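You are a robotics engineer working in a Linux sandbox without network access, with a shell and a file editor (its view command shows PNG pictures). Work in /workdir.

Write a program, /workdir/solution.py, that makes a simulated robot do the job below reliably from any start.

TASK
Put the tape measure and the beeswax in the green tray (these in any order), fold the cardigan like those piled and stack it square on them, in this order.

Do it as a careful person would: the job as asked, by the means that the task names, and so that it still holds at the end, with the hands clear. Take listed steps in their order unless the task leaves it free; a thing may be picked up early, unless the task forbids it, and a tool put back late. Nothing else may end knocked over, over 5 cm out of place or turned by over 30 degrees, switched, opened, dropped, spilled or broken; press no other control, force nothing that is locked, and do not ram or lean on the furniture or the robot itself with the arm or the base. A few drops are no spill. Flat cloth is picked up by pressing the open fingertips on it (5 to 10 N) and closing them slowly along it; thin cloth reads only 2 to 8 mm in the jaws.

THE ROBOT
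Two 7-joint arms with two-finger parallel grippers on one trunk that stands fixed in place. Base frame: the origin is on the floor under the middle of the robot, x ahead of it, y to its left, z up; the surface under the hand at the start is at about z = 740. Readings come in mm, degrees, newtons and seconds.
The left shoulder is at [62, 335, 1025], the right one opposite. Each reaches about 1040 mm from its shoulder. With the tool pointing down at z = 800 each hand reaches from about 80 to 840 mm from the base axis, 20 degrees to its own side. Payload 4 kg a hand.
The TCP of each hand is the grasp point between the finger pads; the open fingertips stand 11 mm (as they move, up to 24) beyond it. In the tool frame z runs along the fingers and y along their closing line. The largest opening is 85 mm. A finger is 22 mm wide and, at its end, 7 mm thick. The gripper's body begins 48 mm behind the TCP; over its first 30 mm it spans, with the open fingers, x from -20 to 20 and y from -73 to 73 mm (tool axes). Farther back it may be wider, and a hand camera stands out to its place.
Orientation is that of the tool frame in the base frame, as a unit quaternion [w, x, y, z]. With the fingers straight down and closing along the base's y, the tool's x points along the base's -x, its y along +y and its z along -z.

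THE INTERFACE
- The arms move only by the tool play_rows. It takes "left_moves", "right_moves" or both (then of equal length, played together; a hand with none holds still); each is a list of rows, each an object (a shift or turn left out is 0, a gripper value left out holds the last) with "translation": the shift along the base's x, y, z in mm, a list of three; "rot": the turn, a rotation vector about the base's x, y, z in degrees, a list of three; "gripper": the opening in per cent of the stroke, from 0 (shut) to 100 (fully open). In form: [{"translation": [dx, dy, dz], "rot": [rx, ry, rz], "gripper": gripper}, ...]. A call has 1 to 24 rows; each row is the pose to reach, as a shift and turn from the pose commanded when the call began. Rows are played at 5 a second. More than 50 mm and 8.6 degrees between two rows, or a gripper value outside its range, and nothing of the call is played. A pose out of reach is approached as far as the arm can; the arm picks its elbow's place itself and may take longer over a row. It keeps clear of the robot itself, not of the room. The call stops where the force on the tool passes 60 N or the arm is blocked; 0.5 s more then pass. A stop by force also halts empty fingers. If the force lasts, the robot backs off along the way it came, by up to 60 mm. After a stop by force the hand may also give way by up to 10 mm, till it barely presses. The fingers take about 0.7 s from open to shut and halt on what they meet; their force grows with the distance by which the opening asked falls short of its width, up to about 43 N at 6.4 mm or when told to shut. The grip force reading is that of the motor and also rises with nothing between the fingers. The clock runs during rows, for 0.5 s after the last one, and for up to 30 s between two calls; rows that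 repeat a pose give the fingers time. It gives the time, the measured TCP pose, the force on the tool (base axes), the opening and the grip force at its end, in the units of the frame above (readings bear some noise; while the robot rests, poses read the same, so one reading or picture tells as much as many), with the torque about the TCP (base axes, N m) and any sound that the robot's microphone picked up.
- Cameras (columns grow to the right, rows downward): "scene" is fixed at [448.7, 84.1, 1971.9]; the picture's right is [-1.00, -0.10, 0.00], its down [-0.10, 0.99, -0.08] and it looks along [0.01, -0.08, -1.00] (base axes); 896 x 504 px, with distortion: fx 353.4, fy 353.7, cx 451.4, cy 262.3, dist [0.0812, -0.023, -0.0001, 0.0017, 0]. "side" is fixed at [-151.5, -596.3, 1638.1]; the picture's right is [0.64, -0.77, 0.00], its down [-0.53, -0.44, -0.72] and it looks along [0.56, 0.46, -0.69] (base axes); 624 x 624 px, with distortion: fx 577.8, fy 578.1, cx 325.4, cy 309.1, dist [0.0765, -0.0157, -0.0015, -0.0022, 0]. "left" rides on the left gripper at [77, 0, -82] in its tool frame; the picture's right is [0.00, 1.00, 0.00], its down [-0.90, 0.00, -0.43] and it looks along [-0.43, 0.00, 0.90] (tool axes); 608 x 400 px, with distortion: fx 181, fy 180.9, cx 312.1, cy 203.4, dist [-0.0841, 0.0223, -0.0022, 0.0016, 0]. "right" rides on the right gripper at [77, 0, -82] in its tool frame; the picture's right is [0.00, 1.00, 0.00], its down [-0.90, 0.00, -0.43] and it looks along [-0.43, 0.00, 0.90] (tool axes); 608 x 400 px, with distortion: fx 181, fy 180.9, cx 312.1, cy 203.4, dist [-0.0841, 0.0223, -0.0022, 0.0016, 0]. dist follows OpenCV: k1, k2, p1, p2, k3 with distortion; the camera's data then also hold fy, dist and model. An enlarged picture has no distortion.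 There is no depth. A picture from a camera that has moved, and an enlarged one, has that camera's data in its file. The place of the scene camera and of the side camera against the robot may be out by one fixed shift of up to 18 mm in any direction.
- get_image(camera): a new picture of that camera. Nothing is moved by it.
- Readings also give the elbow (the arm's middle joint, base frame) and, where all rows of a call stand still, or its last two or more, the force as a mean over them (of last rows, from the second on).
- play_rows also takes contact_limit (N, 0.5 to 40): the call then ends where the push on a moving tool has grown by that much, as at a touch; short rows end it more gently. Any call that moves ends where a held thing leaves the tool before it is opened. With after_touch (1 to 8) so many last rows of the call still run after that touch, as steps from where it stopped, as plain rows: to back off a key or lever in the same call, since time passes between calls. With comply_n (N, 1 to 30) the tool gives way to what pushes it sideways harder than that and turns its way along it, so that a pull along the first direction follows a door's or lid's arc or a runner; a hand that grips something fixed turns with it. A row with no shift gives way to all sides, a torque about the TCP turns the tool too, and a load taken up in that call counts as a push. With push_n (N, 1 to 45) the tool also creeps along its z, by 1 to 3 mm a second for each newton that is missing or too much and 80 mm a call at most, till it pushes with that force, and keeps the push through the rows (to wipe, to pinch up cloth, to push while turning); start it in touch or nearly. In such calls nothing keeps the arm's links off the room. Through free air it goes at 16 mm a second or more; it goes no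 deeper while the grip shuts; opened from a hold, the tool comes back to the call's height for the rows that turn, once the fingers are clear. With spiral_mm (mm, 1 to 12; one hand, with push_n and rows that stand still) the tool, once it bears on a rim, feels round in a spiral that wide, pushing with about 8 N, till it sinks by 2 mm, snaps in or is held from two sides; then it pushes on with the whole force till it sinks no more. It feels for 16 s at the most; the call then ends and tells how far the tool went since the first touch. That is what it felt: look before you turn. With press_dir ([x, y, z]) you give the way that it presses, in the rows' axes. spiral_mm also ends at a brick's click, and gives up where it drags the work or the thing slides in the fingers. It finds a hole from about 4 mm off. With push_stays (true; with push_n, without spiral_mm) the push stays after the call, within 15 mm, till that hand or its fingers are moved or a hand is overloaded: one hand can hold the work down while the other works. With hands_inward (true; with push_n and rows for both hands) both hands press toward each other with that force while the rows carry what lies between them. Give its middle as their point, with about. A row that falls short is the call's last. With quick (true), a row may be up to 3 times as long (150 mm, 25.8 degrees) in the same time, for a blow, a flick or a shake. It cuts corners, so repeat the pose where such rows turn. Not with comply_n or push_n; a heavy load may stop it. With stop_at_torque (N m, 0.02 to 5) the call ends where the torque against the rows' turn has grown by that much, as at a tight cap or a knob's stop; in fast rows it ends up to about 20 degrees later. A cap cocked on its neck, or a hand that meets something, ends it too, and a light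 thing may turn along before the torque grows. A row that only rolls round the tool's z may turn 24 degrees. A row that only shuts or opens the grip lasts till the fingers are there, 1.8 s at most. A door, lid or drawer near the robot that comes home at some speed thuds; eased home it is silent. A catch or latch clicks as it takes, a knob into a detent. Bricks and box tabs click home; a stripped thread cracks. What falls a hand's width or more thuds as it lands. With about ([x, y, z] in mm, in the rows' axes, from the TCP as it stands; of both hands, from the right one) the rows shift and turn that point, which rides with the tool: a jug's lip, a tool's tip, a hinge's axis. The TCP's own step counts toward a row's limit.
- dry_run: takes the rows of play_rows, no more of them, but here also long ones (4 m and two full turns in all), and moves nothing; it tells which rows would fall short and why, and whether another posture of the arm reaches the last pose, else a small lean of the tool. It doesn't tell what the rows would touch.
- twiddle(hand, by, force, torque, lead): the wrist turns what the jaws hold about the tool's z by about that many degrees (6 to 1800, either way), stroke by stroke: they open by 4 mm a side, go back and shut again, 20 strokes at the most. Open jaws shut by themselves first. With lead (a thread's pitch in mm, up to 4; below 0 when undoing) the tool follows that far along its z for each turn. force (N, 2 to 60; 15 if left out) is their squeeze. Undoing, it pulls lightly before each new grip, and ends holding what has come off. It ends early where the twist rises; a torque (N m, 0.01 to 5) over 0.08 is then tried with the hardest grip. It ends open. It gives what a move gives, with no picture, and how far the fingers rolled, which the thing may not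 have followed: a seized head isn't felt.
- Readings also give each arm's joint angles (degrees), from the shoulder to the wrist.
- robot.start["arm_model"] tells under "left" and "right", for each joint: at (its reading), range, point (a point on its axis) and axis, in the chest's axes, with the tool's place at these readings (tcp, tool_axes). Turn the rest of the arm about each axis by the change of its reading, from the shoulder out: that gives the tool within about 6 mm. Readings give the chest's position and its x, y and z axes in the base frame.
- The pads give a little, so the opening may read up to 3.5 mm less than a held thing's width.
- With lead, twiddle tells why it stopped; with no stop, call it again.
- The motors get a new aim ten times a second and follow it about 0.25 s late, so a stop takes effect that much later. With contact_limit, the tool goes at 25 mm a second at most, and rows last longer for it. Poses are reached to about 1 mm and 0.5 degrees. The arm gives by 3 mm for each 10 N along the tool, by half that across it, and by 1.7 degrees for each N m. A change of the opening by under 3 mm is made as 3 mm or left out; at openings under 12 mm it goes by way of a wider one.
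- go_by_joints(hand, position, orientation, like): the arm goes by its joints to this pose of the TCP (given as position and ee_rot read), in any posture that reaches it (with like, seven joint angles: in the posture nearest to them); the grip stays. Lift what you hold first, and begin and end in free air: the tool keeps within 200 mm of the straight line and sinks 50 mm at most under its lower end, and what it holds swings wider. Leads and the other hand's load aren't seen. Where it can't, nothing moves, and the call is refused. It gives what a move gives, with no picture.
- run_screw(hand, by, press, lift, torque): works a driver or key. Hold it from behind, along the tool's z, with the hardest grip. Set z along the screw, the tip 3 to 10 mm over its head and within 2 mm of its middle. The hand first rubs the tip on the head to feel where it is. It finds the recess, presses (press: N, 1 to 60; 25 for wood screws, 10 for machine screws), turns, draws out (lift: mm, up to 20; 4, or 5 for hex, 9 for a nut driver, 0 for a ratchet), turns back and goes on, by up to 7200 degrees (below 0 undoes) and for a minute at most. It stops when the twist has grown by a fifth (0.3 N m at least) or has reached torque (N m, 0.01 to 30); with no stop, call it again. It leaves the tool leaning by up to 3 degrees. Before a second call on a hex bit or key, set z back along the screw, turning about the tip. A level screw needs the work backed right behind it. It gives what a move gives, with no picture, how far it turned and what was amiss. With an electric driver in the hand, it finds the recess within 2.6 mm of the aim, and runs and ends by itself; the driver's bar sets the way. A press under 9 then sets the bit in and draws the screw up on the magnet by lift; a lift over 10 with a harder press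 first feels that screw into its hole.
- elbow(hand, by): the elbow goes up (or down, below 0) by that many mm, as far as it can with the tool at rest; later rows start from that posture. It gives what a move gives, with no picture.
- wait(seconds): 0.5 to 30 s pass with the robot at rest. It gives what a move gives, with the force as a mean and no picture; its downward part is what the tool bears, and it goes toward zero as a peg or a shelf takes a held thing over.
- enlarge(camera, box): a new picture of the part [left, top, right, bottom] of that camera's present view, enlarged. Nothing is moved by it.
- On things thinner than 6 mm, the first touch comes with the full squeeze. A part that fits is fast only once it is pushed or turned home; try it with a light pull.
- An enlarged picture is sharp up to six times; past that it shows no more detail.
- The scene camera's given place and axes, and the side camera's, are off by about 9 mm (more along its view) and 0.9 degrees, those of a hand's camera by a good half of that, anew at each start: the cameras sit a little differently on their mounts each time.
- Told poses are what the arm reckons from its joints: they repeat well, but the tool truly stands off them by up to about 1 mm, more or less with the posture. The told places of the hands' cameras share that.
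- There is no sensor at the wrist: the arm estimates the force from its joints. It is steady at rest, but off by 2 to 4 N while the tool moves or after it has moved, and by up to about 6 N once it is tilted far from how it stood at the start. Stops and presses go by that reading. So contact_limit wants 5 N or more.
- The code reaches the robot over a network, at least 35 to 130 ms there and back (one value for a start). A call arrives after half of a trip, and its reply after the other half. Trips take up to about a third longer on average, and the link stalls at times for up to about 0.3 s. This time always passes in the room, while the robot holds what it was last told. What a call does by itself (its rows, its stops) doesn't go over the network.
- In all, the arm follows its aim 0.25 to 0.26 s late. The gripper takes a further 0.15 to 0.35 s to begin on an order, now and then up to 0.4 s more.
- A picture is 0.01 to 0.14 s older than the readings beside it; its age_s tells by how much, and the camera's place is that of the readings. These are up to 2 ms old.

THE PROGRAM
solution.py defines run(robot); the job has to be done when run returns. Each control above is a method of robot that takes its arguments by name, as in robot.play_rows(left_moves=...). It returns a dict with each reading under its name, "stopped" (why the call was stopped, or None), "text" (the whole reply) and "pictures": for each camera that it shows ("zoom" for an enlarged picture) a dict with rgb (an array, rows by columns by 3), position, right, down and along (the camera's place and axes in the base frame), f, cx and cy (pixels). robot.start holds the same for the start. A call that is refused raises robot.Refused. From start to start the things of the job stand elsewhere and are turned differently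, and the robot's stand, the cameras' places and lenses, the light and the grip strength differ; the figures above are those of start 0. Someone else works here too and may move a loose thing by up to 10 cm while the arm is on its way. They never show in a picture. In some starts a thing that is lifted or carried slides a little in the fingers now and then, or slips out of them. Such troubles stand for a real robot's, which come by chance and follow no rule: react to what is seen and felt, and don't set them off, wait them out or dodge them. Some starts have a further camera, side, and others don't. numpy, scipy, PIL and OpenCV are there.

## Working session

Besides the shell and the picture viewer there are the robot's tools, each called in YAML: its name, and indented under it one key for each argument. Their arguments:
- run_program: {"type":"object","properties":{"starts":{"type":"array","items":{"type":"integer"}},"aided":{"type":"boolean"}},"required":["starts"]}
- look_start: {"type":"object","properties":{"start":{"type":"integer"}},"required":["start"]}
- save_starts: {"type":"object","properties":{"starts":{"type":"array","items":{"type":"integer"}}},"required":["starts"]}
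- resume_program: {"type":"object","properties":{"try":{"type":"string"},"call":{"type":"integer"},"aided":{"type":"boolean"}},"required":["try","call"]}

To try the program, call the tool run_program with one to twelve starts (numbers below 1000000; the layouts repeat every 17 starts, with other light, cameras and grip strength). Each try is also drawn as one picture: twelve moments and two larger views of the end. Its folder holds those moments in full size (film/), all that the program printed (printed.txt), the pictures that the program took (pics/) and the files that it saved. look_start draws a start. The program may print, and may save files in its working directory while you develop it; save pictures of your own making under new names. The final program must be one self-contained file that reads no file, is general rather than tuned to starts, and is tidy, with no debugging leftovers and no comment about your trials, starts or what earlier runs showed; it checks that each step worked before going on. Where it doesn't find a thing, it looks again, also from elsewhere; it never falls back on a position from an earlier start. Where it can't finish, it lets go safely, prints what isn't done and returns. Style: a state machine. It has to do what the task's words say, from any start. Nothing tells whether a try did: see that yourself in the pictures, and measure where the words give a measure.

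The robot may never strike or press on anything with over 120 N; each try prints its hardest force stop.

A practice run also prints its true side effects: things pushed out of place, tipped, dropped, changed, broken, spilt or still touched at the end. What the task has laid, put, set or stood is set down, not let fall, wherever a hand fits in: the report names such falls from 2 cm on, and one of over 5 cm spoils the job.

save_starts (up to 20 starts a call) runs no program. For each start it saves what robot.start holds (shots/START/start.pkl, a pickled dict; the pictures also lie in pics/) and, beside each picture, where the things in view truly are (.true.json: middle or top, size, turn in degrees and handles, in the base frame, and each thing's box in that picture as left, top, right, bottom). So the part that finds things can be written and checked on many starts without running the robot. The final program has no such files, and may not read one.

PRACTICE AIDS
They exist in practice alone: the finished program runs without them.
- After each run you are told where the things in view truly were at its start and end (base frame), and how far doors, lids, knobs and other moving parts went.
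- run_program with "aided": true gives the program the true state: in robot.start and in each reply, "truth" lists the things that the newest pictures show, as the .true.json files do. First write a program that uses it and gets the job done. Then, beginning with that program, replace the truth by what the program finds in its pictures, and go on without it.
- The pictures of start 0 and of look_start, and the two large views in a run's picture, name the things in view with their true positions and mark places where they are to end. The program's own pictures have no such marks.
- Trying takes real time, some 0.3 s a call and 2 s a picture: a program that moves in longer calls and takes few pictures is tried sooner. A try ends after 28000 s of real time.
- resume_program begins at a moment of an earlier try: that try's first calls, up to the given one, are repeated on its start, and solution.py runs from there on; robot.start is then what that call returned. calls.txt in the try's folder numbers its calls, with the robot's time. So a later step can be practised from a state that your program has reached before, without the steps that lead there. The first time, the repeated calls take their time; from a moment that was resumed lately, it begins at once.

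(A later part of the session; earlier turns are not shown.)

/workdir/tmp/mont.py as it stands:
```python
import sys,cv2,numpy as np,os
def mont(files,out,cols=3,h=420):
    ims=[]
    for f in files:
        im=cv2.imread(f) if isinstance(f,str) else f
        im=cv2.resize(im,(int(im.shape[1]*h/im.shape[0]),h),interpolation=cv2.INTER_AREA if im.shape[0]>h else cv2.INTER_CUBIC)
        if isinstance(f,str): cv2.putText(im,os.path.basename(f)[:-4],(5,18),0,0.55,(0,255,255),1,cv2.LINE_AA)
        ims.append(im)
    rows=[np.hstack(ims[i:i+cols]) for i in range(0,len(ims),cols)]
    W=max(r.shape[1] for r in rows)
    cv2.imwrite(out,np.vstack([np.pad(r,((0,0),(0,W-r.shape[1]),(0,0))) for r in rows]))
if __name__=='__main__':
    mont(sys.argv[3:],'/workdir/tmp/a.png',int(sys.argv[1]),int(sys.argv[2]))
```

View /workdir/tmp/b1.png

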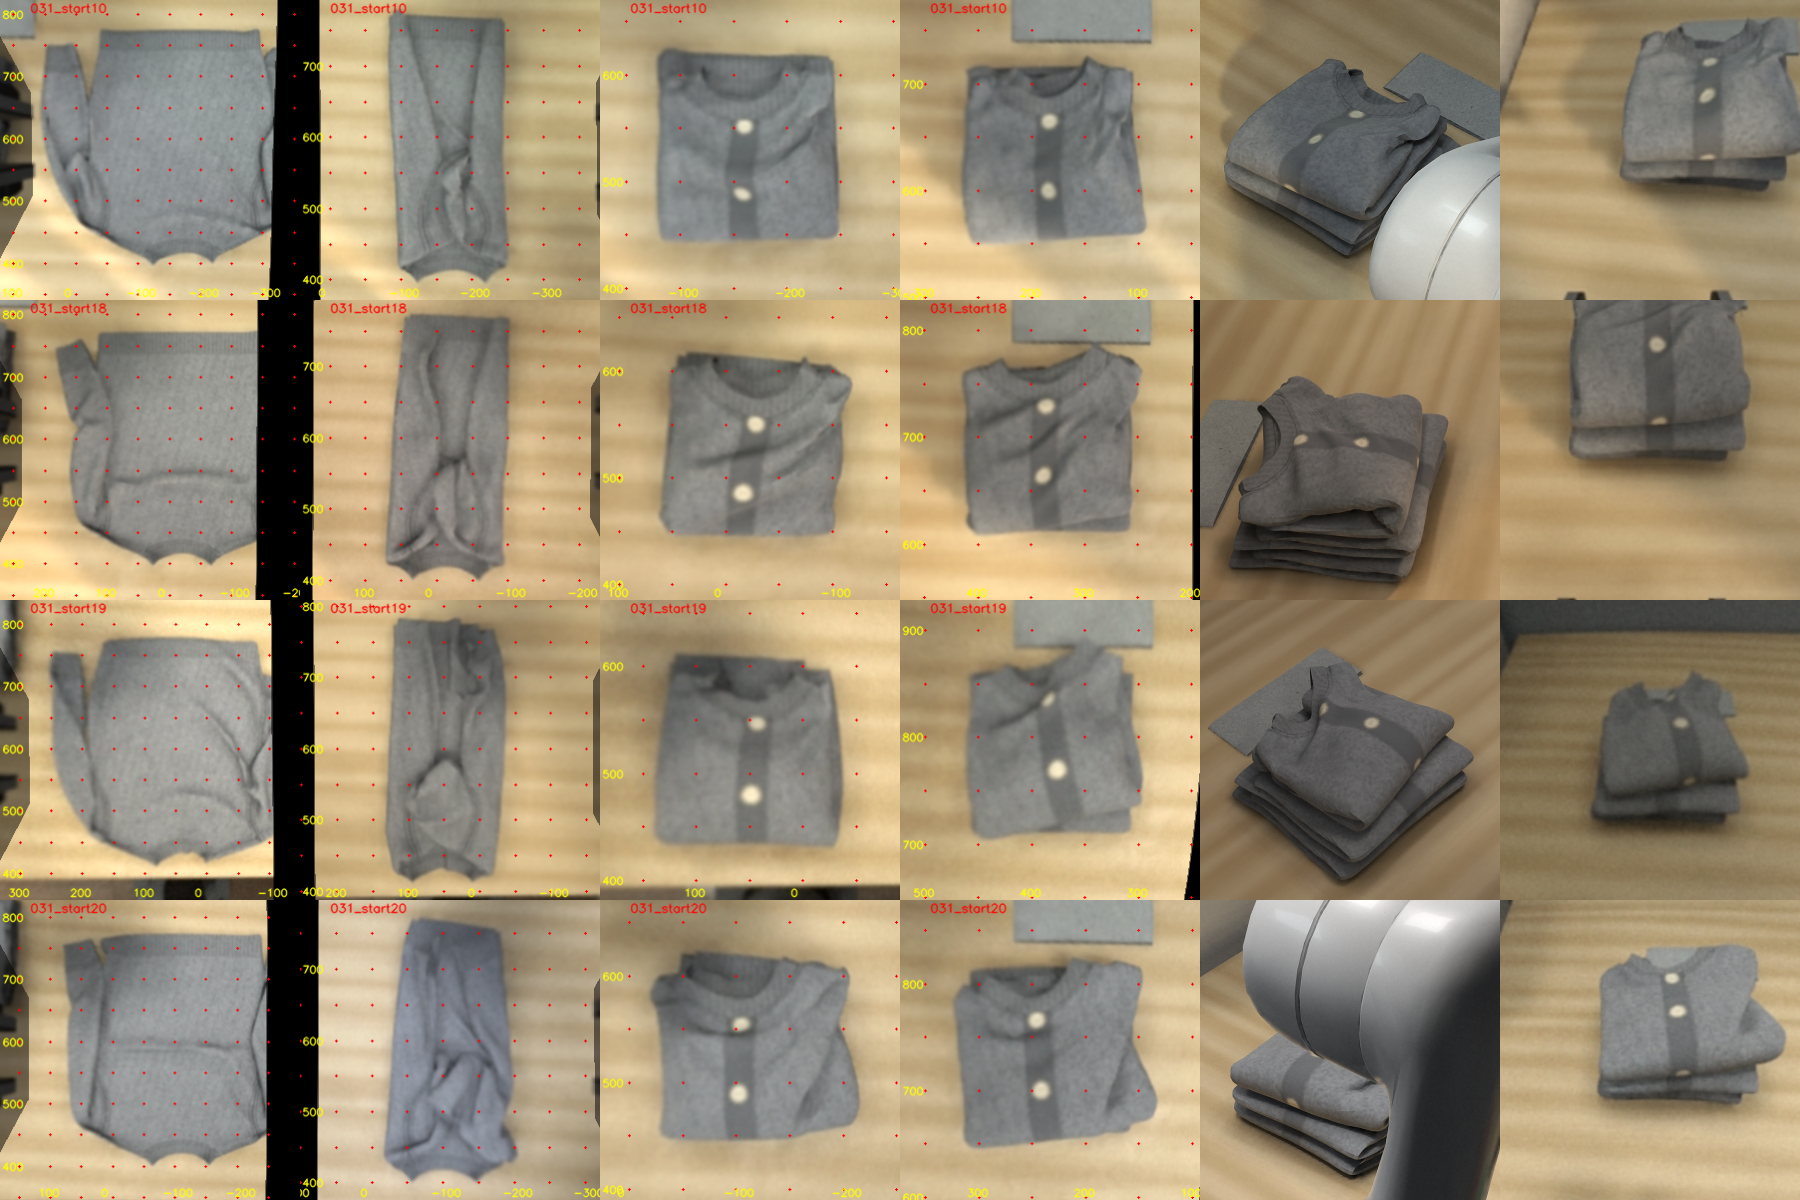

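View /workdir/tmp/b2.png

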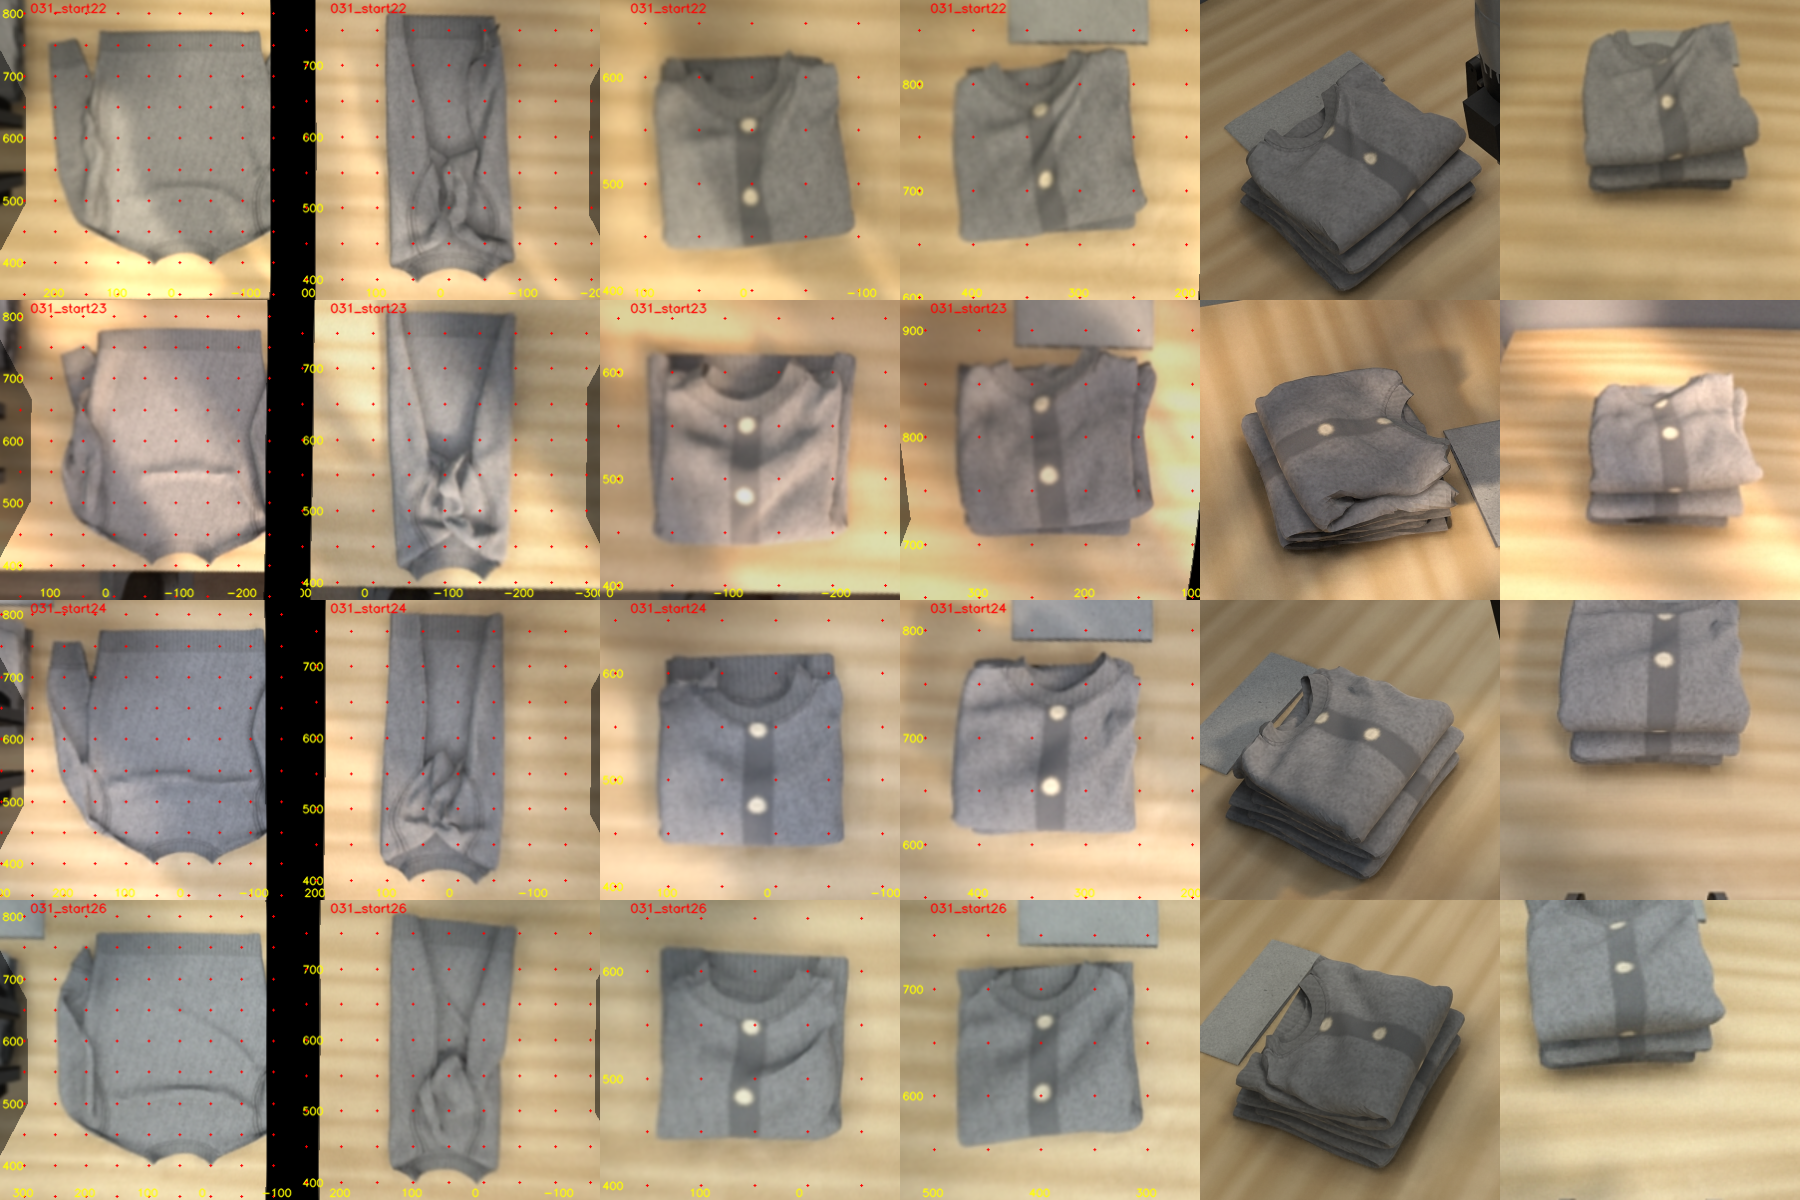

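View /workdir/tmp/b3.png

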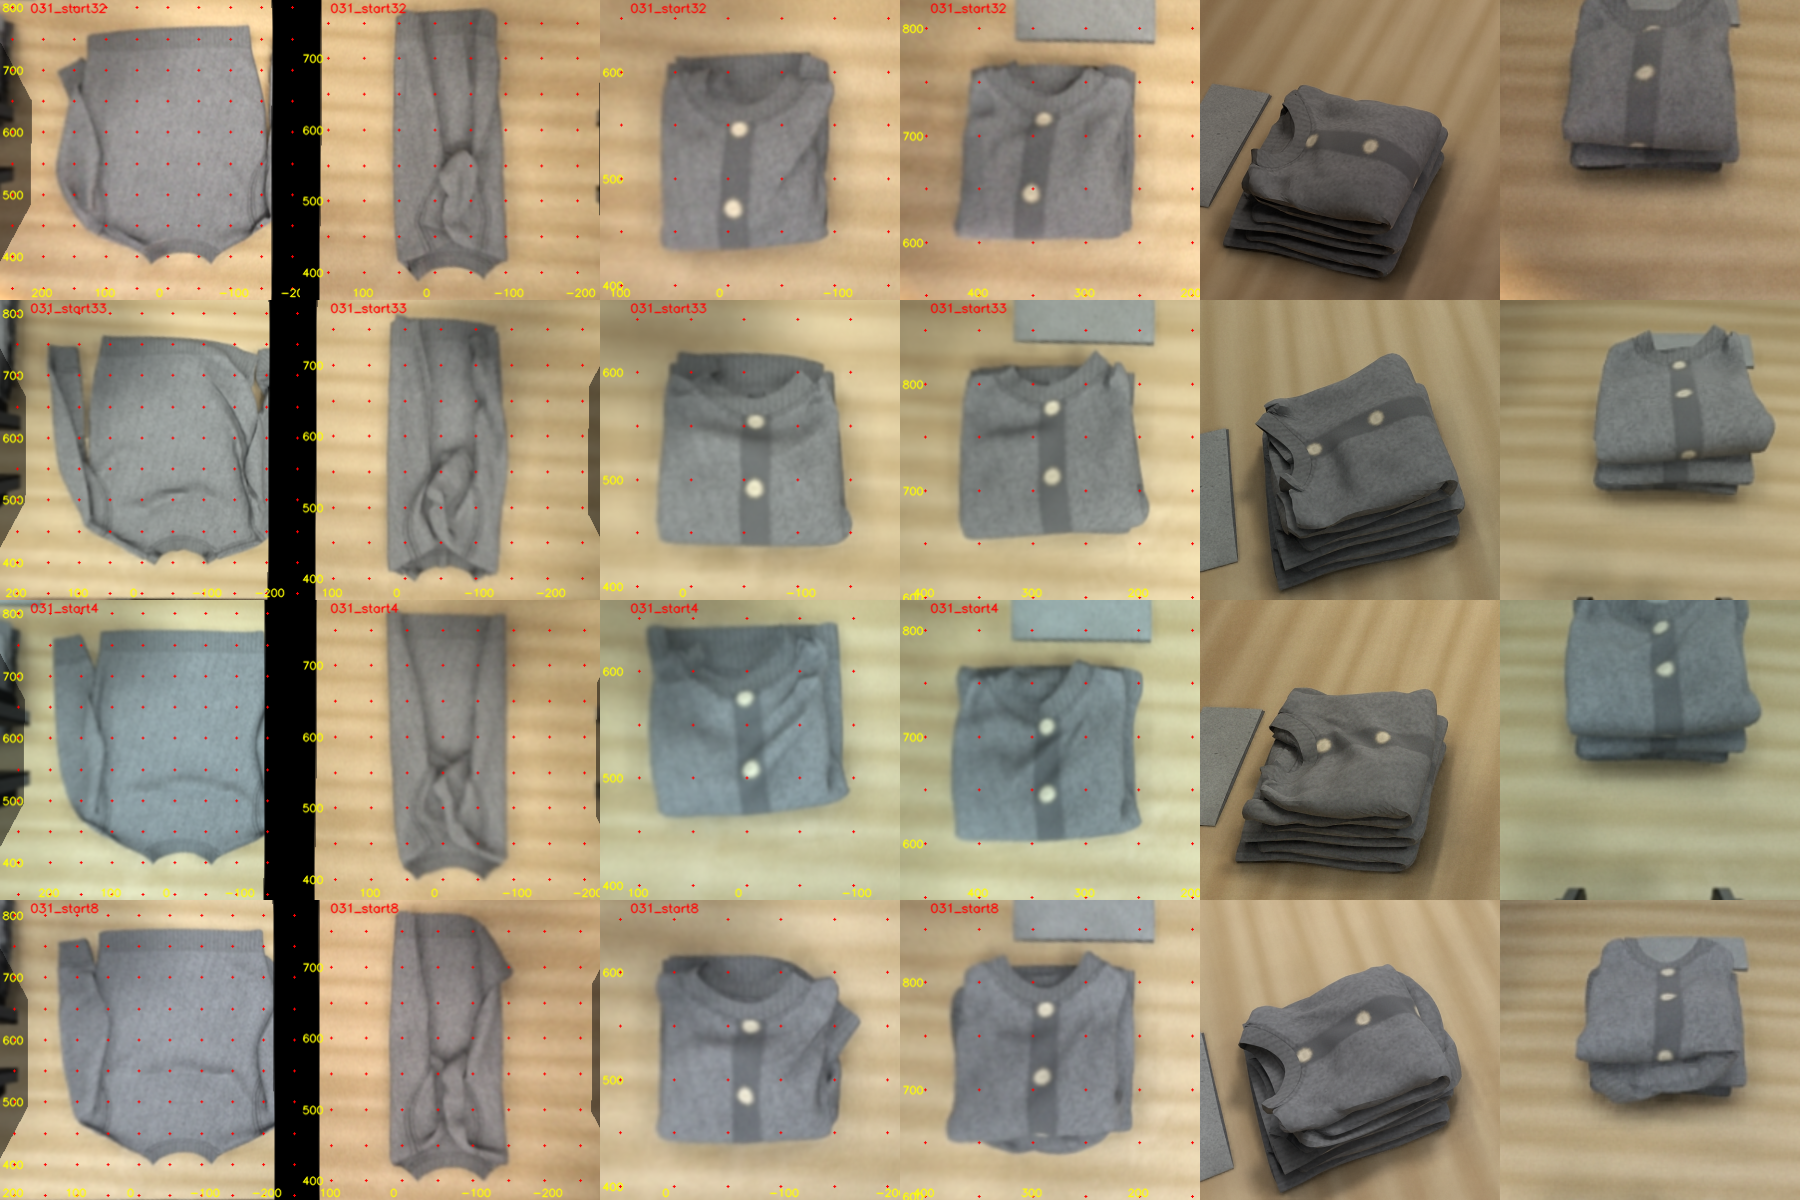

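```bash
cd /workdir; cat tmp/chk.py; grep -h TRUTH runs/031_start19/log.txt runs/031_start10/log.txt | cut -c1-1200; for s in 19 22 18; do echo == $s; awk '/STATE stack/{f=1} f' runs/031_start$s/log.txt | cut -c1-220 | head -40; done
```

```text
exec(open('/workdir/tmp/vw.py').read().split("if __name__")[0])
import ast,re
for d in sorted(x for a in sys.argv[1:] for x in glob.glob(f'/workdir/runs/{a}_*')):
    t=d.split('/')[-1]; fs=sorted(glob.glob(f'{d}/v*_check_stack.pkl')); log=open(d+'/log.txt').read()
    pr=re.findall(r'PRINT (.*)',log); E=re.findall(r'STATE fold_in_half[^E]*EDGES (.*)',log)
    print(t[4:],'|',E[-1] if E else '', '|', pr if pr else '', 'TB' if 'Traceback' in log else '')
    if not fs: continue
    mem=[ast.literal_eval(l)[2] for l in open(d+'/states.txt') if "'check_stack'" in l[:30]][-1]
    goal=Frame(mem['goal'][1],mem['goal'][2]); v=getview(t+'/',fs[-1].split('/')[-1][1:3])
    try:
        u,w=goal.local(v.cloth(goal.origin,12)); s='size %.0fx%.0f miss %.0f %.0f buttons %s'%(np.ptp(u),np.ptp(w),u.max()+u.min(),w.max()+w.min(),np.array(goal.local(v.buttons())).T.round().astype(int).tolist())
    except Trouble: s='-'
    T=[ast.literal_eval(x) for x in re.findall(r'TRUTH (.*)',log)]
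    if len(T)>1:
        g=[x for x in T if 'neck' in x][0]; p=max((x for x in T if 'size' in x),key=lambda x:x['centre'][2]); f=Frame(p['centre'],wrap(p['yaw'],90))
        cu,cv=f.local(np.array(g['corners'])); s+=' | true u %s v %s neck %s top %d'%(np.sort(cu).round().astype(int).tolist(),np.sort(cv).round().astype(int).tolist(),np.array(f.local(g['neck'])).round().astype(int).tolist(),g['top_z'])
    print('     ',s)
TRUTH {'name': 'grey cardigan', 'centre': [785.0, 384.0, 810.0], 'corners': [[706.0, 447.0, 810.0], [738.0, 296.0, 805.0], [883.0, 324.0, 802.0], [857.0, 458.0, 801.0]], 'top_z': 844.0, 'own_corners': [[803.0, 409.0, 814.0], [788.0, 377.0, 828.0], [844.0, 381.0, 814.0], [826.0, 396.0, 806.0]], 'lies_open': 0.18, 'neck': [859.0, 379.0, 799.0]}
TRUTH {'name': 'folded cardigan', 'centre': [792.0, 384.0, 778.0], 'size': [184.0, 183.0, 26.0], 'yaw': -89.0, 'tilt': 0, 'foot_top_z': [766.0, 791.0]}
TRUTH {'name': 'folded cardigan', 'centre': [797.0, 392.0, 753.0], 'size': [184.0, 183.0, 26.0], 'yaw': -91.0, 'tilt': 0, 'foot_top_z': [739.0, 767.0]}
TRUTH {'name': 'grey cardigan', 'centre': [626.0, 180.0, 808.0], 'corners': [[550.0, 257.0, 804.0], [567.0, 95.0, 808.0], [716.0, 110.0, 802.0], [717.0, 266.0, 799.0]], 'top_z': 840.0, 'own_corners': [[653.0, 205.0, 803.0], [656.0, 160.0, 812.0], [692.0, 167.0, 800.0], [669.0, 189.0, 798.0]], 'lies_open': 0.19, 'neck': [702.0, 186.0, 801.0]}
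TRUTH {'name': 'folded cardigan', 'centre': [640.0, 184.0, 778.0], 'size': [184.0, 183.0, 26.0], 'yaw': -89.0, 'tilt': 0, 'foot_top_z': [766.0, 791.0]}
TRUTH {'name': 'folded cardigan', 'centre': [646.0, 192.0, 753.0], 'size': [184.0, 183.0, 26.0], 'yaw': -91.0, 'tilt': 0, 'foot_top_z': [739.0, 767.0]}
== 19
STATE stack call 140 t 227.4 real 1262
    play t=230.0 n=9  | l [775. 446. 980.] miss 0 F[-0. -1.  1.] w20.4 gf0 | r [ 450. -150.  960.] miss 1 F[ 2.  1. -2.] w20.8 gf0
  view v42_stack left [774.5 388.9 790. ] 790.0
    play t=232.0 n=3  | l [677. 443. 951.] miss 1 F[-0. -1.  1.] w20.4 gf0
  view v43_stack left [676.1 386.2   0. ] 790.0
    play t=233.3 n=3  | l [791. 443. 951.] miss 1 F[-1. -1.  1.] w20.4 gf0
  view v44_stack left [791.1 386.2   0. ] 790.0
    play t=235.9 n=10  | l [523. 108. 940.] miss 1 F[ 1. -1.  1.] w20.4 gf0 | r [ 450. -350.  960.] miss 0 F[ 1.  3. -3.] w20.8 gf0
  view v45_stack left [522.4  50.2   0. ] 750.0
    play t=239.5 n=11  | l [590. 106. 752.] miss 1 F[-0. -1.  1.] w56.8 gf0 | r [576. -12. 753.] miss 1 F[ 1.  1. -2.] w56.0 gf0
    play t=242.1 n=10 ('push_n', 8.399009491168204)  | l [565. 100. 750.] miss 6 F[-2. -0. 12.] w9.2 gf14 | r [553.  -4. 750.] miss 7 F[ 4. -1.  7.] w6.8 gf18
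    play t=243.6 n=4  | l [518. 105. 805.] miss 7 F[-0. -2.  0.] w7.2 gf20 | r [514.  -7. 805.] miss 8 F[ 2. -0. -1.] w6.4 gf17
  view v46_stack left [559.1  48.    0. ] 744.0
  view v47_stack right [559.1  48.    0. ] 744.0
    play t=245.9 n=7  | l [470. 103. 960.] miss 1 F[-0. -2. -1.] w7.2 gf20 | r [469.  -7. 960.] miss 1 F[ 2.  1. -3.] w6.4 gf17
    play t=249.1 n=13  | l [706. 435. 941.] miss 1 F[-0. -2.  2.] w7.2 gf19 | r [706. 325. 939.] miss 2 F[ 2.  1. -2.] w6.4 gf17
    play t=252.1 n=12  | l [831. 435. 805.] miss 7 F[-5. -2.  8.] w6.8 gf19 | r [834. 327. 816.] miss 18 F[-0.  1.  9.] w6.4 gf17
      TEXT ['left_joint angles: [-18.8, 70.5, -7.5, 31.3, -16.4, 67.3, 104.3]', 'left_elbow: [432.9, 462.8, 1166.1]', 'right_joint angles: [34.1, 89.2, -24.5, 32.2, 2.5, -17.1, 56.7]', 'right_elbow: [411.8, -99.0, 1033.1
    play t=253.8 n=6  | l [854. 437. 805.] miss 1 F[-3. -2.  6.] w57.2 gf1 | r [861. 323. 823.] miss 8 F[-2. -4. 15.] w54.8 gf0
    play t=255.1 n=3  | l [854. 473. 898.] miss 7 F[-0. -0.  1.] w55.5 gf0 | r [858. 289. 905.] miss 19 F[ 2.  1. -1.] w56.0 gf0
      TEXT ['left_joint angles: [-21.1, 64.1, -8.0, 30.6, -16.2, 66.4, 103.2]', 'left_elbow: [410.9, 471.0, 1210.1]', 'right_joint angles: [29.8, 78.5, -22.9, 41.0, 2.4, -15.1, 55.5]', 'right_elbow: [420.1, -130.0, 1111.
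STATE check_stack call 158 t 255.1 real 1625
    play t=259.3 n=14  | l [789. 441. 981.] miss 1 F[-1. -1.  1.] w55.5 gf0 | r [ 450. -149.  955.] miss 6 F[ 3.  0. -2.] w56.0 gf0
  view v48_check_stack left [788.8 383.4   0. ] 803.9
PRINT check_stack: the cardigan's buttons are not on top
    play t=260.7 n=1  | l [789. 441. 981.] miss 0 F[-1. -1.  1.] w77.5 gf0 | r [ 450. -149.  954.] miss 0 F[ 3.  0. -2.] w78.0 gf0
    play t=261.5 n=1  | l [789. 441. 981.] miss 0 F[-1. -1.  1.] w77.5 gf0 | r [ 450. -149.  954.] miss 0 F[ 3.  0. -2.] w78.0 gf0
STATE check_stack call 164 t 267.6 real 1643
    play t=270.0 n=8  | l [789. 440. 980.] miss 0 F[-1. -1.  0.] w77.5 gf0
  view v49_check_stack left [788.8 383.4   0. ] 803.9
STATE put_away call 166 t 270.0 real 1647
    play t=272.2 n=7  | r [ 758. -357.  980.] miss 1 F[ 1.  0. -3.] w78.0 gf0
  view v50_put_away right [ 758.5 -299.5    0. ] 764.0
    play t=273.1 n=1  | r [ 759. -356.  980.] miss 1 F[ 2. -1. -2.] w78.0 gf0
  view v51_put_away right [ 758.6 -299.2    0. ] 752.0
  tray [ 758.6 -299.2    0. ] 3.0
STATE put_away call 170 t 273.1 real 1653
    play t=273.9 n=1  | r [ 758. -356.  981.] miss 1 F[ 2. -0. -4.] w78.0 gf0
  view v52_put_away right [ 758.6 -299.2    0. ] 764.0
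    play t=274.9 n=1  | r [ 759. -356.  979.] miss 1 F[ 2.  0. -2.] w78.0 gf0
== 22
STATE stack call 138 t 214.9 real 1240
    play t=217.1 n=8  | l [726. 388. 980.] miss 1 F[-1. -0. -2.] w21.2 gf0 | r [ 450. -151.  960.] miss 1 F[ 0.  0. -1.] w20.9 gf0
  view v43_stack left [725.  331.8 790. ] 790.0
    play t=219.1 n=3  | l [627. 388. 950.] miss 0 F[ 1.  1. -1.] w21.2 gf0
  view v44_stack left [626.3 331.1   0. ] 790.0
    play t=220.6 n=3  | l [741. 389. 950.] miss 1 F[-1.  1. -2.] w21.2 gf0
  view v45_stack left [741.3 331.1   0. ] 790.0
    play t=223.0 n=9  | l [532.  59. 940.] miss 0 F[-1.  1. -2.] w21.2 gf0 | r [ 450. -397.  960.] miss 1 F[-1. -1. -0.] w20.9 gf0
  view v46_stack left [532.    2.5   0. ] 750.0
    play t=226.2 n=12  | l [596.  64. 752.] miss 0 F[ 1. -0. -0.] w56.3 gf0 | r [599. -53. 752.] miss 1 F[-2. -1. -0.] w56.0 gf0
    play t=229.4 n=10 ('push_n', 7.5)  | l [575.  57. 751.] miss 4 F[4. 1. 6.] w7.6 gf24 | r [575. -50. 753.] miss 3 F[-2.  0. 10.] w7.9 gf30
    play t=230.8 n=4  | l [526.  57. 805.] miss 8 F[ 1.  0. -2.] w7.2 gf24 | r [537. -57. 806.] miss 7 F[ 0.  0. -1.] w6.8 gf27
  view v47_stack left [575.3   3.5   0. ] 744.0
  view v48_stack right [575.3   3.5   0. ] 744.0
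    play t=232.8 n=7  | l [481.  53. 961.] miss 1 F[ 2.  0. -3.] w7.2 gf24 | r [490. -60. 960.] miss 0 F[-0.  0. -2.] w6.8 gf27
    play t=236.0 n=12  | l [651. 381. 949.] miss 1 F[-0. -1. -1.] w7.2 gf24 | r [658. 268. 948.] miss 1 F[ 0. -2. -1.] w6.8 gf27
    play t=238.9 n=12  | l [785. 388. 805.] miss 7 F[-3. -0.  7.] w7.6 gf24 | r [792. 277. 810.] miss 12 F[-5. -1.  9.] w6.8 gf27
      TEXT ['left_joint angles: [-16.8, 70.5, -9.8, 30.4, -13.4, 77.1, 98.4]', 'left_elbow: [438.0, 450.0, 1167.0]', 'right_joint angles: [31.5, 76.6, -15.8, 34.6, -6.1, 21.4, 59.7]', 'right_elbow: [412.1, -121.0, 1124.0
    play t=240.7 n=6  | l [809. 392. 802.] miss 3 F[-1.  1.  2.] w56.0 gf1 | r [816. 275. 806.] miss 5 F[-3. -0.  6.] w58.9 gf1
    play t=242.2 n=3  | l [807. 426. 898.] miss 4 F[ 0.  0. -3.] w55.6 gf0 | r [817. 241. 899.] miss 8 F[-1. -1.  0.] w56.3 gf0
STATE check_stack call 156 t 242.2 real 1623
    play t=245.9 n=12  | l [739. 386. 981.] miss 1 F[ 1.  0. -1.] w55.6 gf0 | r [ 450. -151.  960.] miss 1 F[-1. -1. -0.] w56.3 gf0
  view v49_check_stack left [738.7 328.6   0. ] 804.2
PRINT check_stack: the cardigan's buttons are not on top
    play t=247.3 n=1  | l [738. 386. 981.] miss 1 F[-0.  1. -2.] w77.6 gf0 | r [ 450. -151.  960.] miss 0 F[-0. -0. -0.] w78.5 gf0
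    play t=248.1 n=1  | l [738. 386. 981.] miss 0 F[-0.  1. -2.] w77.6 gf0 | r [ 450. -151.  960.] miss 0 F[-0. -0. -0.] w78.5 gf0
STATE check_stack call 162 t 254.1 real 1640
    play t=256.9 n=7  | l [738. 385. 980.] miss 1 F[-0.  0. -1.] w77.6 gf0
  view v50_check_stack left [738.7 328.6   0. ] 804.2
PRINT check_stack: the cardigan's buttons are not on top
    play t=258.1 n=1  | l [738. 385. 980.] miss 0 F[ 0.  0. -1.] w85.1 gf0 | r [ 450. -320.  978.] miss 0 F[ 1.  0. -1.] w85.1 gf0
    play t=258.9 n=1  | l [738. 385. 980.] miss 0 F[-0.  0. -1.] w85.1 gf0 | r [ 450. -320.  978.] miss 0 F[ 1.  0. -1.] w85.1 gf0
STATE check_stack call 168 t 263.4 real 1653
    play t=265.4 n=7  | l [739. 386. 979.] miss 1 F[-0. -1. -3.] w85.1 gf0
  view v51_check_stack left [738.7 328.6   0. ] 804.2
PRINT check_stack: the cardigan's buttons are not on top
    play t=266.2 n=1  | l [739. 386. 980.] miss 1 F[-1. -1. -2.] w85.1 gf0 | r [ 450. -320.  978.] miss 0 F[ 0.  0. -0.] w85.1 gf0
    play t=267.0 n=1  | l [739. 386. 980.] miss 0 F[-1. -1. -1.] w85.1 gf0 | r [ 450. -320.  978.] miss 0 F[ 0.  0. -1.] w85.1 gf0
STATE check_stack call 174 t 271.4 real 1664
    play t=273.6 n=7  | l [738. 386. 981.] miss 1 F[-1.  0. -1.] w85.1 gf0
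== 18
STATE stack call 137 t 212.8 real 1309
    play t=214.9 n=8  | l [675. 394. 980.] miss 0 F[ 0. -2.  1.] w21.1 gf0
  view v42_stack left [675.  337.5 790. ] 790.0
    play t=216.9 n=3  | l [577. 392. 950.] miss 1 F[ 1. -2.  1.] w21.1 gf0
  view v43_stack left [576.4 335.8   0. ] 790.0
    play t=218.2 n=3  | l [690. 393. 949.] miss 1 F[ 0. -1.  1.] w21.1 gf0
  view v44_stack left [691.4 335.8   0. ] 790.0
    play t=221.4 n=9  | l [528.  36. 941.] miss 2 F[ 1. -1.  2.] w21.1 gf0 | r [ 451. -422.  960.] miss 1 F[-0. -0. -0.] w20.4 gf0
  view v45_stack left [526.8 -22.1   0. ] 750.0
    play t=225.0 n=11  | l [595.  30. 752.] miss 2 F[ 2. -1.  1.] w56.4 gf0 | r [584. -87. 753.] miss 1 F[ 1.  0. -1.] w56.4 gf0
    play t=228.3 n=10 ('push_n', 7.948671954223889)  | l [573.  25. 752.] miss 5 F[ 2. -2. 11.] w8.0 gf20 | r [563. -81. 754.] miss 3 F[ 2. -1.  8.] w8.8 gf39
    play t=229.7 n=4  | l [528.  33. 804.] miss 8 F[ 1. -2. -0.] w6.9 gf18 | r [519. -82. 806.] miss 7 F[ 1.  0. -0.] w8.4 gf38
  view v46_stack left [568.  -27.8   0. ] 744.0
  view v47_stack right [568.  -27.8   0. ] 744.0
    play t=231.8 n=7  | l [481.  35. 961.] miss 1 F[ 0. -2. -1.] w6.9 gf17 | r [474. -78. 961.] miss 1 F[-1.  0. -2.] w8.4 gf38
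    play t=234.9 n=12  | l [609. 391. 942.] miss 1 F[-0. -1.  0.] w6.9 gf17 | r [609. 279. 941.] miss 1 F[-0.  1. -1.] w8.4 gf39
    play t=237.8 n=11  | l [735. 392. 805.] miss 7 F[-4. -0. 10.] w7.1 gf19 | r [734. 281. 809.] miss 11 F[-6. -1.  9.] w8.4 gf38
    play t=239.5 n=6  | l [759. 393. 800.] miss 5 F[ 0. -2.  3.] w56.0 gf1 | r [759. 278. 806.] miss 4 F[-4. -2.  6.] w57.3 gf2
    play t=241.0 n=3  | l [760. 428. 899.] miss 1 F[ 1. -2.  0.] w55.6 gf0 | r [759. 241. 899.] miss 7 F[-2.  0.  1.] w55.6 gf0
STATE check_stack call 155 t 241.0 real 1684
    play t=244.6 n=11  | l [688. 390. 979.] miss 1 F[ 2. -1.  1.] w55.6 gf0 | r [ 451. -149.  959.] miss 2 F[-0.  0.  0.] w55.6 gf0
  view v48_check_stack left [688.7 332.9   0. ] 804.0
STATE put_away call 157 t 244.6 real 1691
    play t=246.8 n=8  | r [ 655. -429.  980.] miss 1 F[ 0.  0. -0.] w55.6 gf0
  view v49_put_away right [ 655.5 -371.4    0. ] 764.0
    play t=248.4 n=1  | r [ 656. -429.  980.] miss 1 F[-0.  1.  0.] w55.6 gf0
  view v50_put_away right [ 656.2 -371.5    0. ] 752.0
  tray [ 656.2 -371.5    0. ] 1.9
STATE put_away call 161 t 248.4 real 1698
    play t=249.2 n=1  | r [ 656. -428.  981.] miss 1 F[0. 1. 0.] w55.6 gf0
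  view v51_put_away right [ 656.2 -371.5    0. ] 764.0
    play t=250.2 n=1  | r [ 656. -428.  980.] miss 0 F[0. 1. 1.] w55.6 gf0
  view v52_put_away right [ 655.5 -371.2    0. ] 752.0
  tray [ 655.5 -371.2    0. ] 1.9
    play t=253.7 n=13  | l [458. 353. 899.] miss 1 F[ 0. -1.  0.] w55.6 gf0
TRUTH {'name': 'grey cardigan', 'centre': [694.0, 337.0, 809.0], 'corners': [[617.0, 415.0, 796.0], [633.0, 254.0, 800.0], [762.0, 249.0, 818.0], [762.0, 417.0, 806.0]], 'top_z': 838.0, 'own_corners': [[739.0, 347.0, 814
TRUTH {'name': 'folded cardigan', 'centre': [690.0, 334.0, 778.0], 'size': [184.0, 183.0, 26.0], 'yaw': -89.0, 'tilt': 0, 'foot_top_z': [766.0, 791.0]}
TRUTH {'name': 'folded cardigan', 'centre': [696.0, 342.0, 753.0], 'size': [184.0, 183.0, 26.0], 'yaw': -91.0, 'tilt': 0, 'foot_top_z': [739.0, 767.0]}
END call 168 t 260.8 real 1717
```

```bash
cd /workdir; python3 tmp/vw.py 031_start20:fold_sides 031_start8:fold_sides h=300 c=6 lines=0 r=240; awk '/STATE fold_sides/{f=1} /STATE fold_in_half/{f=0} f' runs/031_start20/log.txt | grep -E "FOLD|FURTHER|push_n|PRINT|view" | cut -c1-200
```

```text
  view v30_fold_sides left [587.5 -58.8 740. ] 744.0
  FOLD left [344.5 166.8] [68. 40.] frame [ 407.5 -108.8    0. ]
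    play t=122.6 n=10 ('push_n', 8.150275334692171)  | l [741.  45. 748.] miss 5 F[ 3. -1.  8.] w3.2 gf4
  view v31_fold_sides left [587.5 -58.8 740. ] 744.0
  FOLD left [112. 159.] [106.   5.] frame [ 407.5 -108.8    0. ]
    play t=136.8 n=10 ('push_n', 7.901566765531158)  | l [521.  33. 746.] miss 2 F[-1.  0.  9.] w7.2 gf5
  view v32_held left [ 567.5 -108.8  740. ] 754.0
  FURTHER -6.0
  view v33_fold_sides left [587.5 -58.8 740. ] 744.0
  FOLD left [325.5 110.5] [335.5  39.1] frame [ 407.5 -108.8    0. ]
    play t=150.5 n=10 ('push_n', 7.584329563812601)  | l [746. -13. 746.] miss 5 F[0. 1. 7.] w2.4 gf28
  view v34_fold_sides left [587.5 -58.8 740. ] 744.0
  view v35_fold_sides right [ 587.5 -158.8  740. ] 744.0
  FOLD right [ 332.5 -169.8] [ 68. -40.] frame [ 407.5 -108.8    0. ]
    play t=166.3 n=10 ('push_n', 7.5)  | r [ 728. -276.  745.] miss 3 F[ 2. -0.  7.] w3.2 gf5
  view v36_fold_sides right [ 587.5 -158.8  740. ] 744.0
  FOLD right [ 112.  -163.5] [106.   -0.5] frame [ 407.5 -108.8    0. ]
    play t=181.2 n=10 ('push_n', 8.797593421659204)  | r [ 521. -254.  748.] miss 2 F[-0.  0. 10.] w0.8 gf26
PRINT fold_sides: the pinch caught no cloth
  view v37_fold_sides right [ 587.5 -158.8  740. ] 744.0
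  FOLD right [ 112. -156.] [106.  -8.] frame [ 407.5 -108.8    0. ]
    play t=200.2 n=10 ('push_n', 10.393531690556333)  | r [ 521. -248.  748.] miss 2 F[-3. -5. 10.] w1.6 gf27
  view v38_held right [ 567.5 -108.8  740. ] 754.0
  FURTHER 35.0
  view v39_fold_sides right [ 587.5 -158.8  740. ] 744.0
  FOLD right [ 112.  -100.5] [106.  -63.5] frame [ 407.5 -108.8    0. ]
    play t=215.7 n=10 ('push_n', 8.804382760555155)  | r [ 521. -193.  746.] miss 3 F[-1. -4.  9.] w7.2 gf5
  view v40_held right [ 567.5 -108.8  740. ] 754.0
  FURTHER 35.0
  view v41_fold_sides right [ 587.5 -158.8  740. ] 744.0
  FOLD right [ 311.3 -137.5] [321.3 -18.9] frame [ 407.5 -108.8    0. ]
    play t=229.9 n=10 ('push_n', 7.5)  | r [ 721. -233.  745.] miss 4 F[-1. -4.  8.] w2.8 gf5
  view v42_fold_sides right [ 587.5 -158.8  740. ] 744.0
```

View /workdir/tmp/a.png

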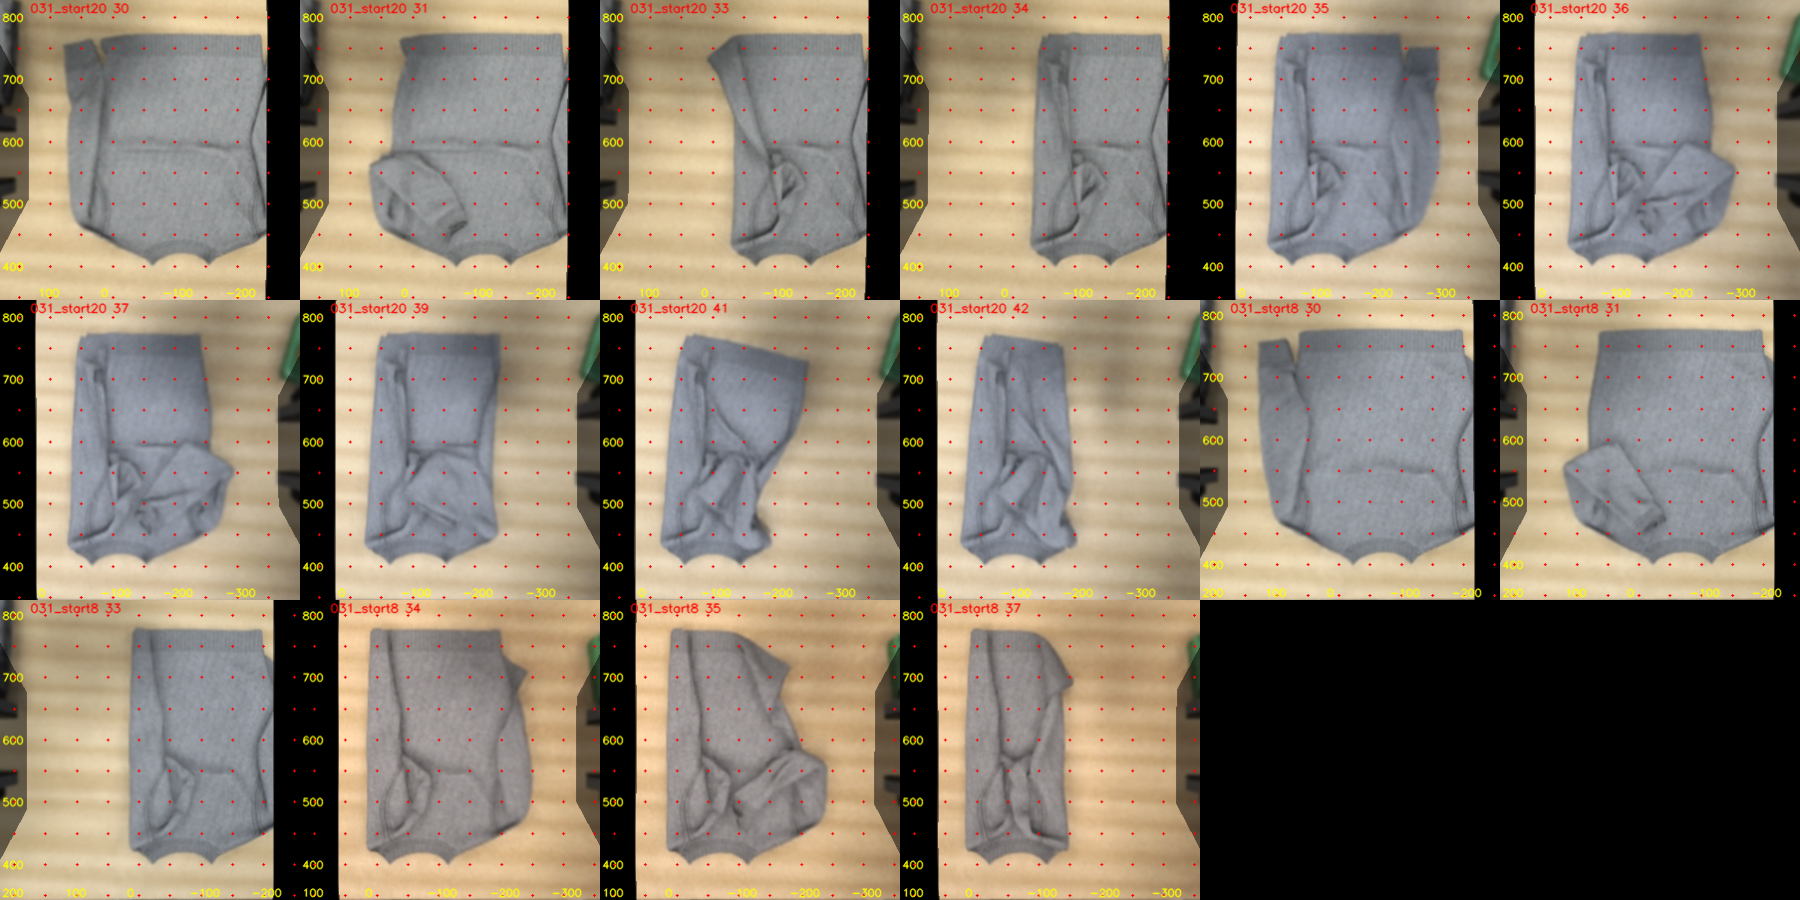

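```bash
cd /workdir; for s in 23 8; do echo == $s; awk '/STATE fold_in_half/{f=1} /STATE check_stack/{f=0} f' runs/031_start$s/log.txt | grep -E "push_n|PRINT|view|STATE" | cut -c1-200; done
```

```text
== 23
STATE fold_in_half call 122 t 194.2 real 966
  view v39_fold_in_half right [ 586.2 -106.9  740. ] 744.0
    play t=203.3 n=10 ('push_n', 9.827263339483912)  | l [455. -58. 749.] miss 8 F[ 2. -1. 10.] w3.5 gf11 | r [ 461. -160.  749.] miss 6 F[ 1. -0. 13.] w4.3 gf21
  view v40_fold_in_half left [ 610.  -108.8  740. ] 744.0
  view v41_fold_in_half right [ 610.  -108.8  740. ] 744.0
STATE stack call 133 t 215.0 real 1228
  view v42_stack left [775.8 235.  790. ] 790.0
  view v43_stack left [676.5 236.4   0. ] 790.0
  view v44_stack left [791.5 236.4   0. ] 790.0
  view v45_stack left [ 527.7 -122.4    0. ] 750.0
    play t=229.5 n=10 ('push_n', 8.340250875502056)  | l [571. -77. 750.] miss 6 F[ 0. -1.  9.] w6.1 gf12 | r [ 574. -181.  750.] miss 4 F[ 2. -1.  8.] w6.4 gf17
  view v46_stack left [ 572.2 -129.1    0. ] 744.0
  view v47_stack right [ 572.2 -129.1    0. ] 744.0
PRINT stack: the hem is not in both hands
STATE stack call 153 t 242.9 real 1448
  view v48_stack left [776.1 236.1 788.9] 788.9
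  view v49_stack left [676.4 236.8   0. ] 788.9
  view v50_stack left [791.4 236.8   0. ] 788.9
  view v51_stack left [ 527.8 -125.     0. ] 750.0
    play t=257.5 n=10 ('push_n', 7.540484210842439)  | l [560. -74. 751.] miss 4 F[ 3. -2.  8.] w8.4 gf10 | r [ 560. -182.  751.] miss 2 F[2. 0. 8.] w8.4 gf16
  view v52_stack left [ 559.6 -127.9    0. ] 744.0
  view v53_stack right [ 559.6 -127.9    0. ] 744.0
PRINT stack: the hem is not in both hands
STATE stack call 173 t 270.5 real 1635
  view v54_stack left [776.4 236.1 789.2] 789.2
  view v55_stack left [676.2 236.7   0. ] 789.2
  view v56_stack left [791.2 236.7   0. ] 789.2
  view v57_stack left [ 523.2 -127.8    0. ] 750.0
    play t=285.5 n=10 ('push_n', 9.380336593814762)  | l [558. -77. 751.] miss 5 F[-1.  2. 11.] w7.5 gf18 | r [ 559. -183.  752.] miss 3 F[2. 2. 9.] w8.1 gf15
  view v58_stack left [ 558.3 -130.2    0. ] 744.0
  view v59_stack right [ 558.3 -130.2    0. ] 744.0
== 8
STATE fold_in_half call 118 t 177.2 real 883
  view v38_fold_in_half right [584.5 -66.6 740. ] 744.0
    play t=183.9 n=10 ('push_n', 8.174657532193622)  | l [454.  -7. 749.] miss 5 F[-3. -2.  8.] w6.0 gf3 | r [ 453. -121.  748.] miss 6 F[-4. -0.  9.] w7.1 gf4
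  view v39_fold_in_half left [610.  -63.5 740. ] 744.0
  view v40_fold_in_half right [610.  -63.5 740. ] 744.0
STATE stack call 129 t 194.7 real 1111
  view v41_stack left [725.9 287.6 790. ] 790.0
  view v42_stack left [626.9 286.9   0. ] 790.0
  view v43_stack left [741.9 286.9   0. ] 790.0
  view v44_stack left [528.1 -70.4   0. ] 750.0
    play t=210.5 n=10 ('push_n', 9.21814513630886)  | l [572. -21. 752.] miss 5 F[0. 0. 9.] w8.3 gf17 | r [ 551. -128.  751.] miss 3 F[-2.  2. 11.] w7.7 gf14
  view v45_stack left [561.6 -74.3   0. ] 744.0
  view v46_stack right [561.6 -74.3   0. ] 744.0
PRINT stack: the hem is not in both hands
STATE stack call 149 t 224.5 real 1347
  view v47_stack left [726.6 286.8 789. ] 789.0
  view v48_stack left [627. 287.   0.] 789.0
  view v49_stack left [742. 287.   0.] 789.0
  view v50_stack left [528.3 -77.7   0. ] 750.0
    play t=240.2 n=10 ('push_n', 8.934991666366894)  | l [560. -26. 752.] miss 5 F[ 1. -2.  9.] w9.2 gf20 | r [ 560. -132.  747.] miss 6 F[ 0.  0. 10.] w7.1 gf9
  view v51_stack left [560.2 -78.9   0. ] 744.0
  view v52_stack right [560.2 -78.9   0. ] 744.0
PRINT stack: the hem is not in both hands
STATE stack call 169 t 254.8 real 1585
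  view v53_stack left [726.5 286.9 789.6] 789.6
  view v54_stack left [626.8 286.5   0. ] 789.6
  view v55_stack left [741.8 286.5   0. ] 789.6
  view v56_stack left [521.9 -77.9   0. ] 750.0
    play t=269.9 n=10 ('push_n', 8.538610387156563)  | l [570. -24. 753.] miss 4 F[-0. -0.  9.] w8.3 gf20 | r [ 558. -130.  747.] miss 6 F[2. 1. 8.] w6.5 gf8
  view v57_stack left [563.9 -77.2   0. ] 744.0
  view v58_stack right [563.9 -77.2   0. ] 744.0
```

```bash
cd /workdir; python3 tmp/vw.py 031_start23:45,46,47,51,52,53,57,58,59,60 031_start8:44,45,46,50,51,52,56,57,58,59 h=360 c=5 lines=0 r=150
```

```text
(no output)
```

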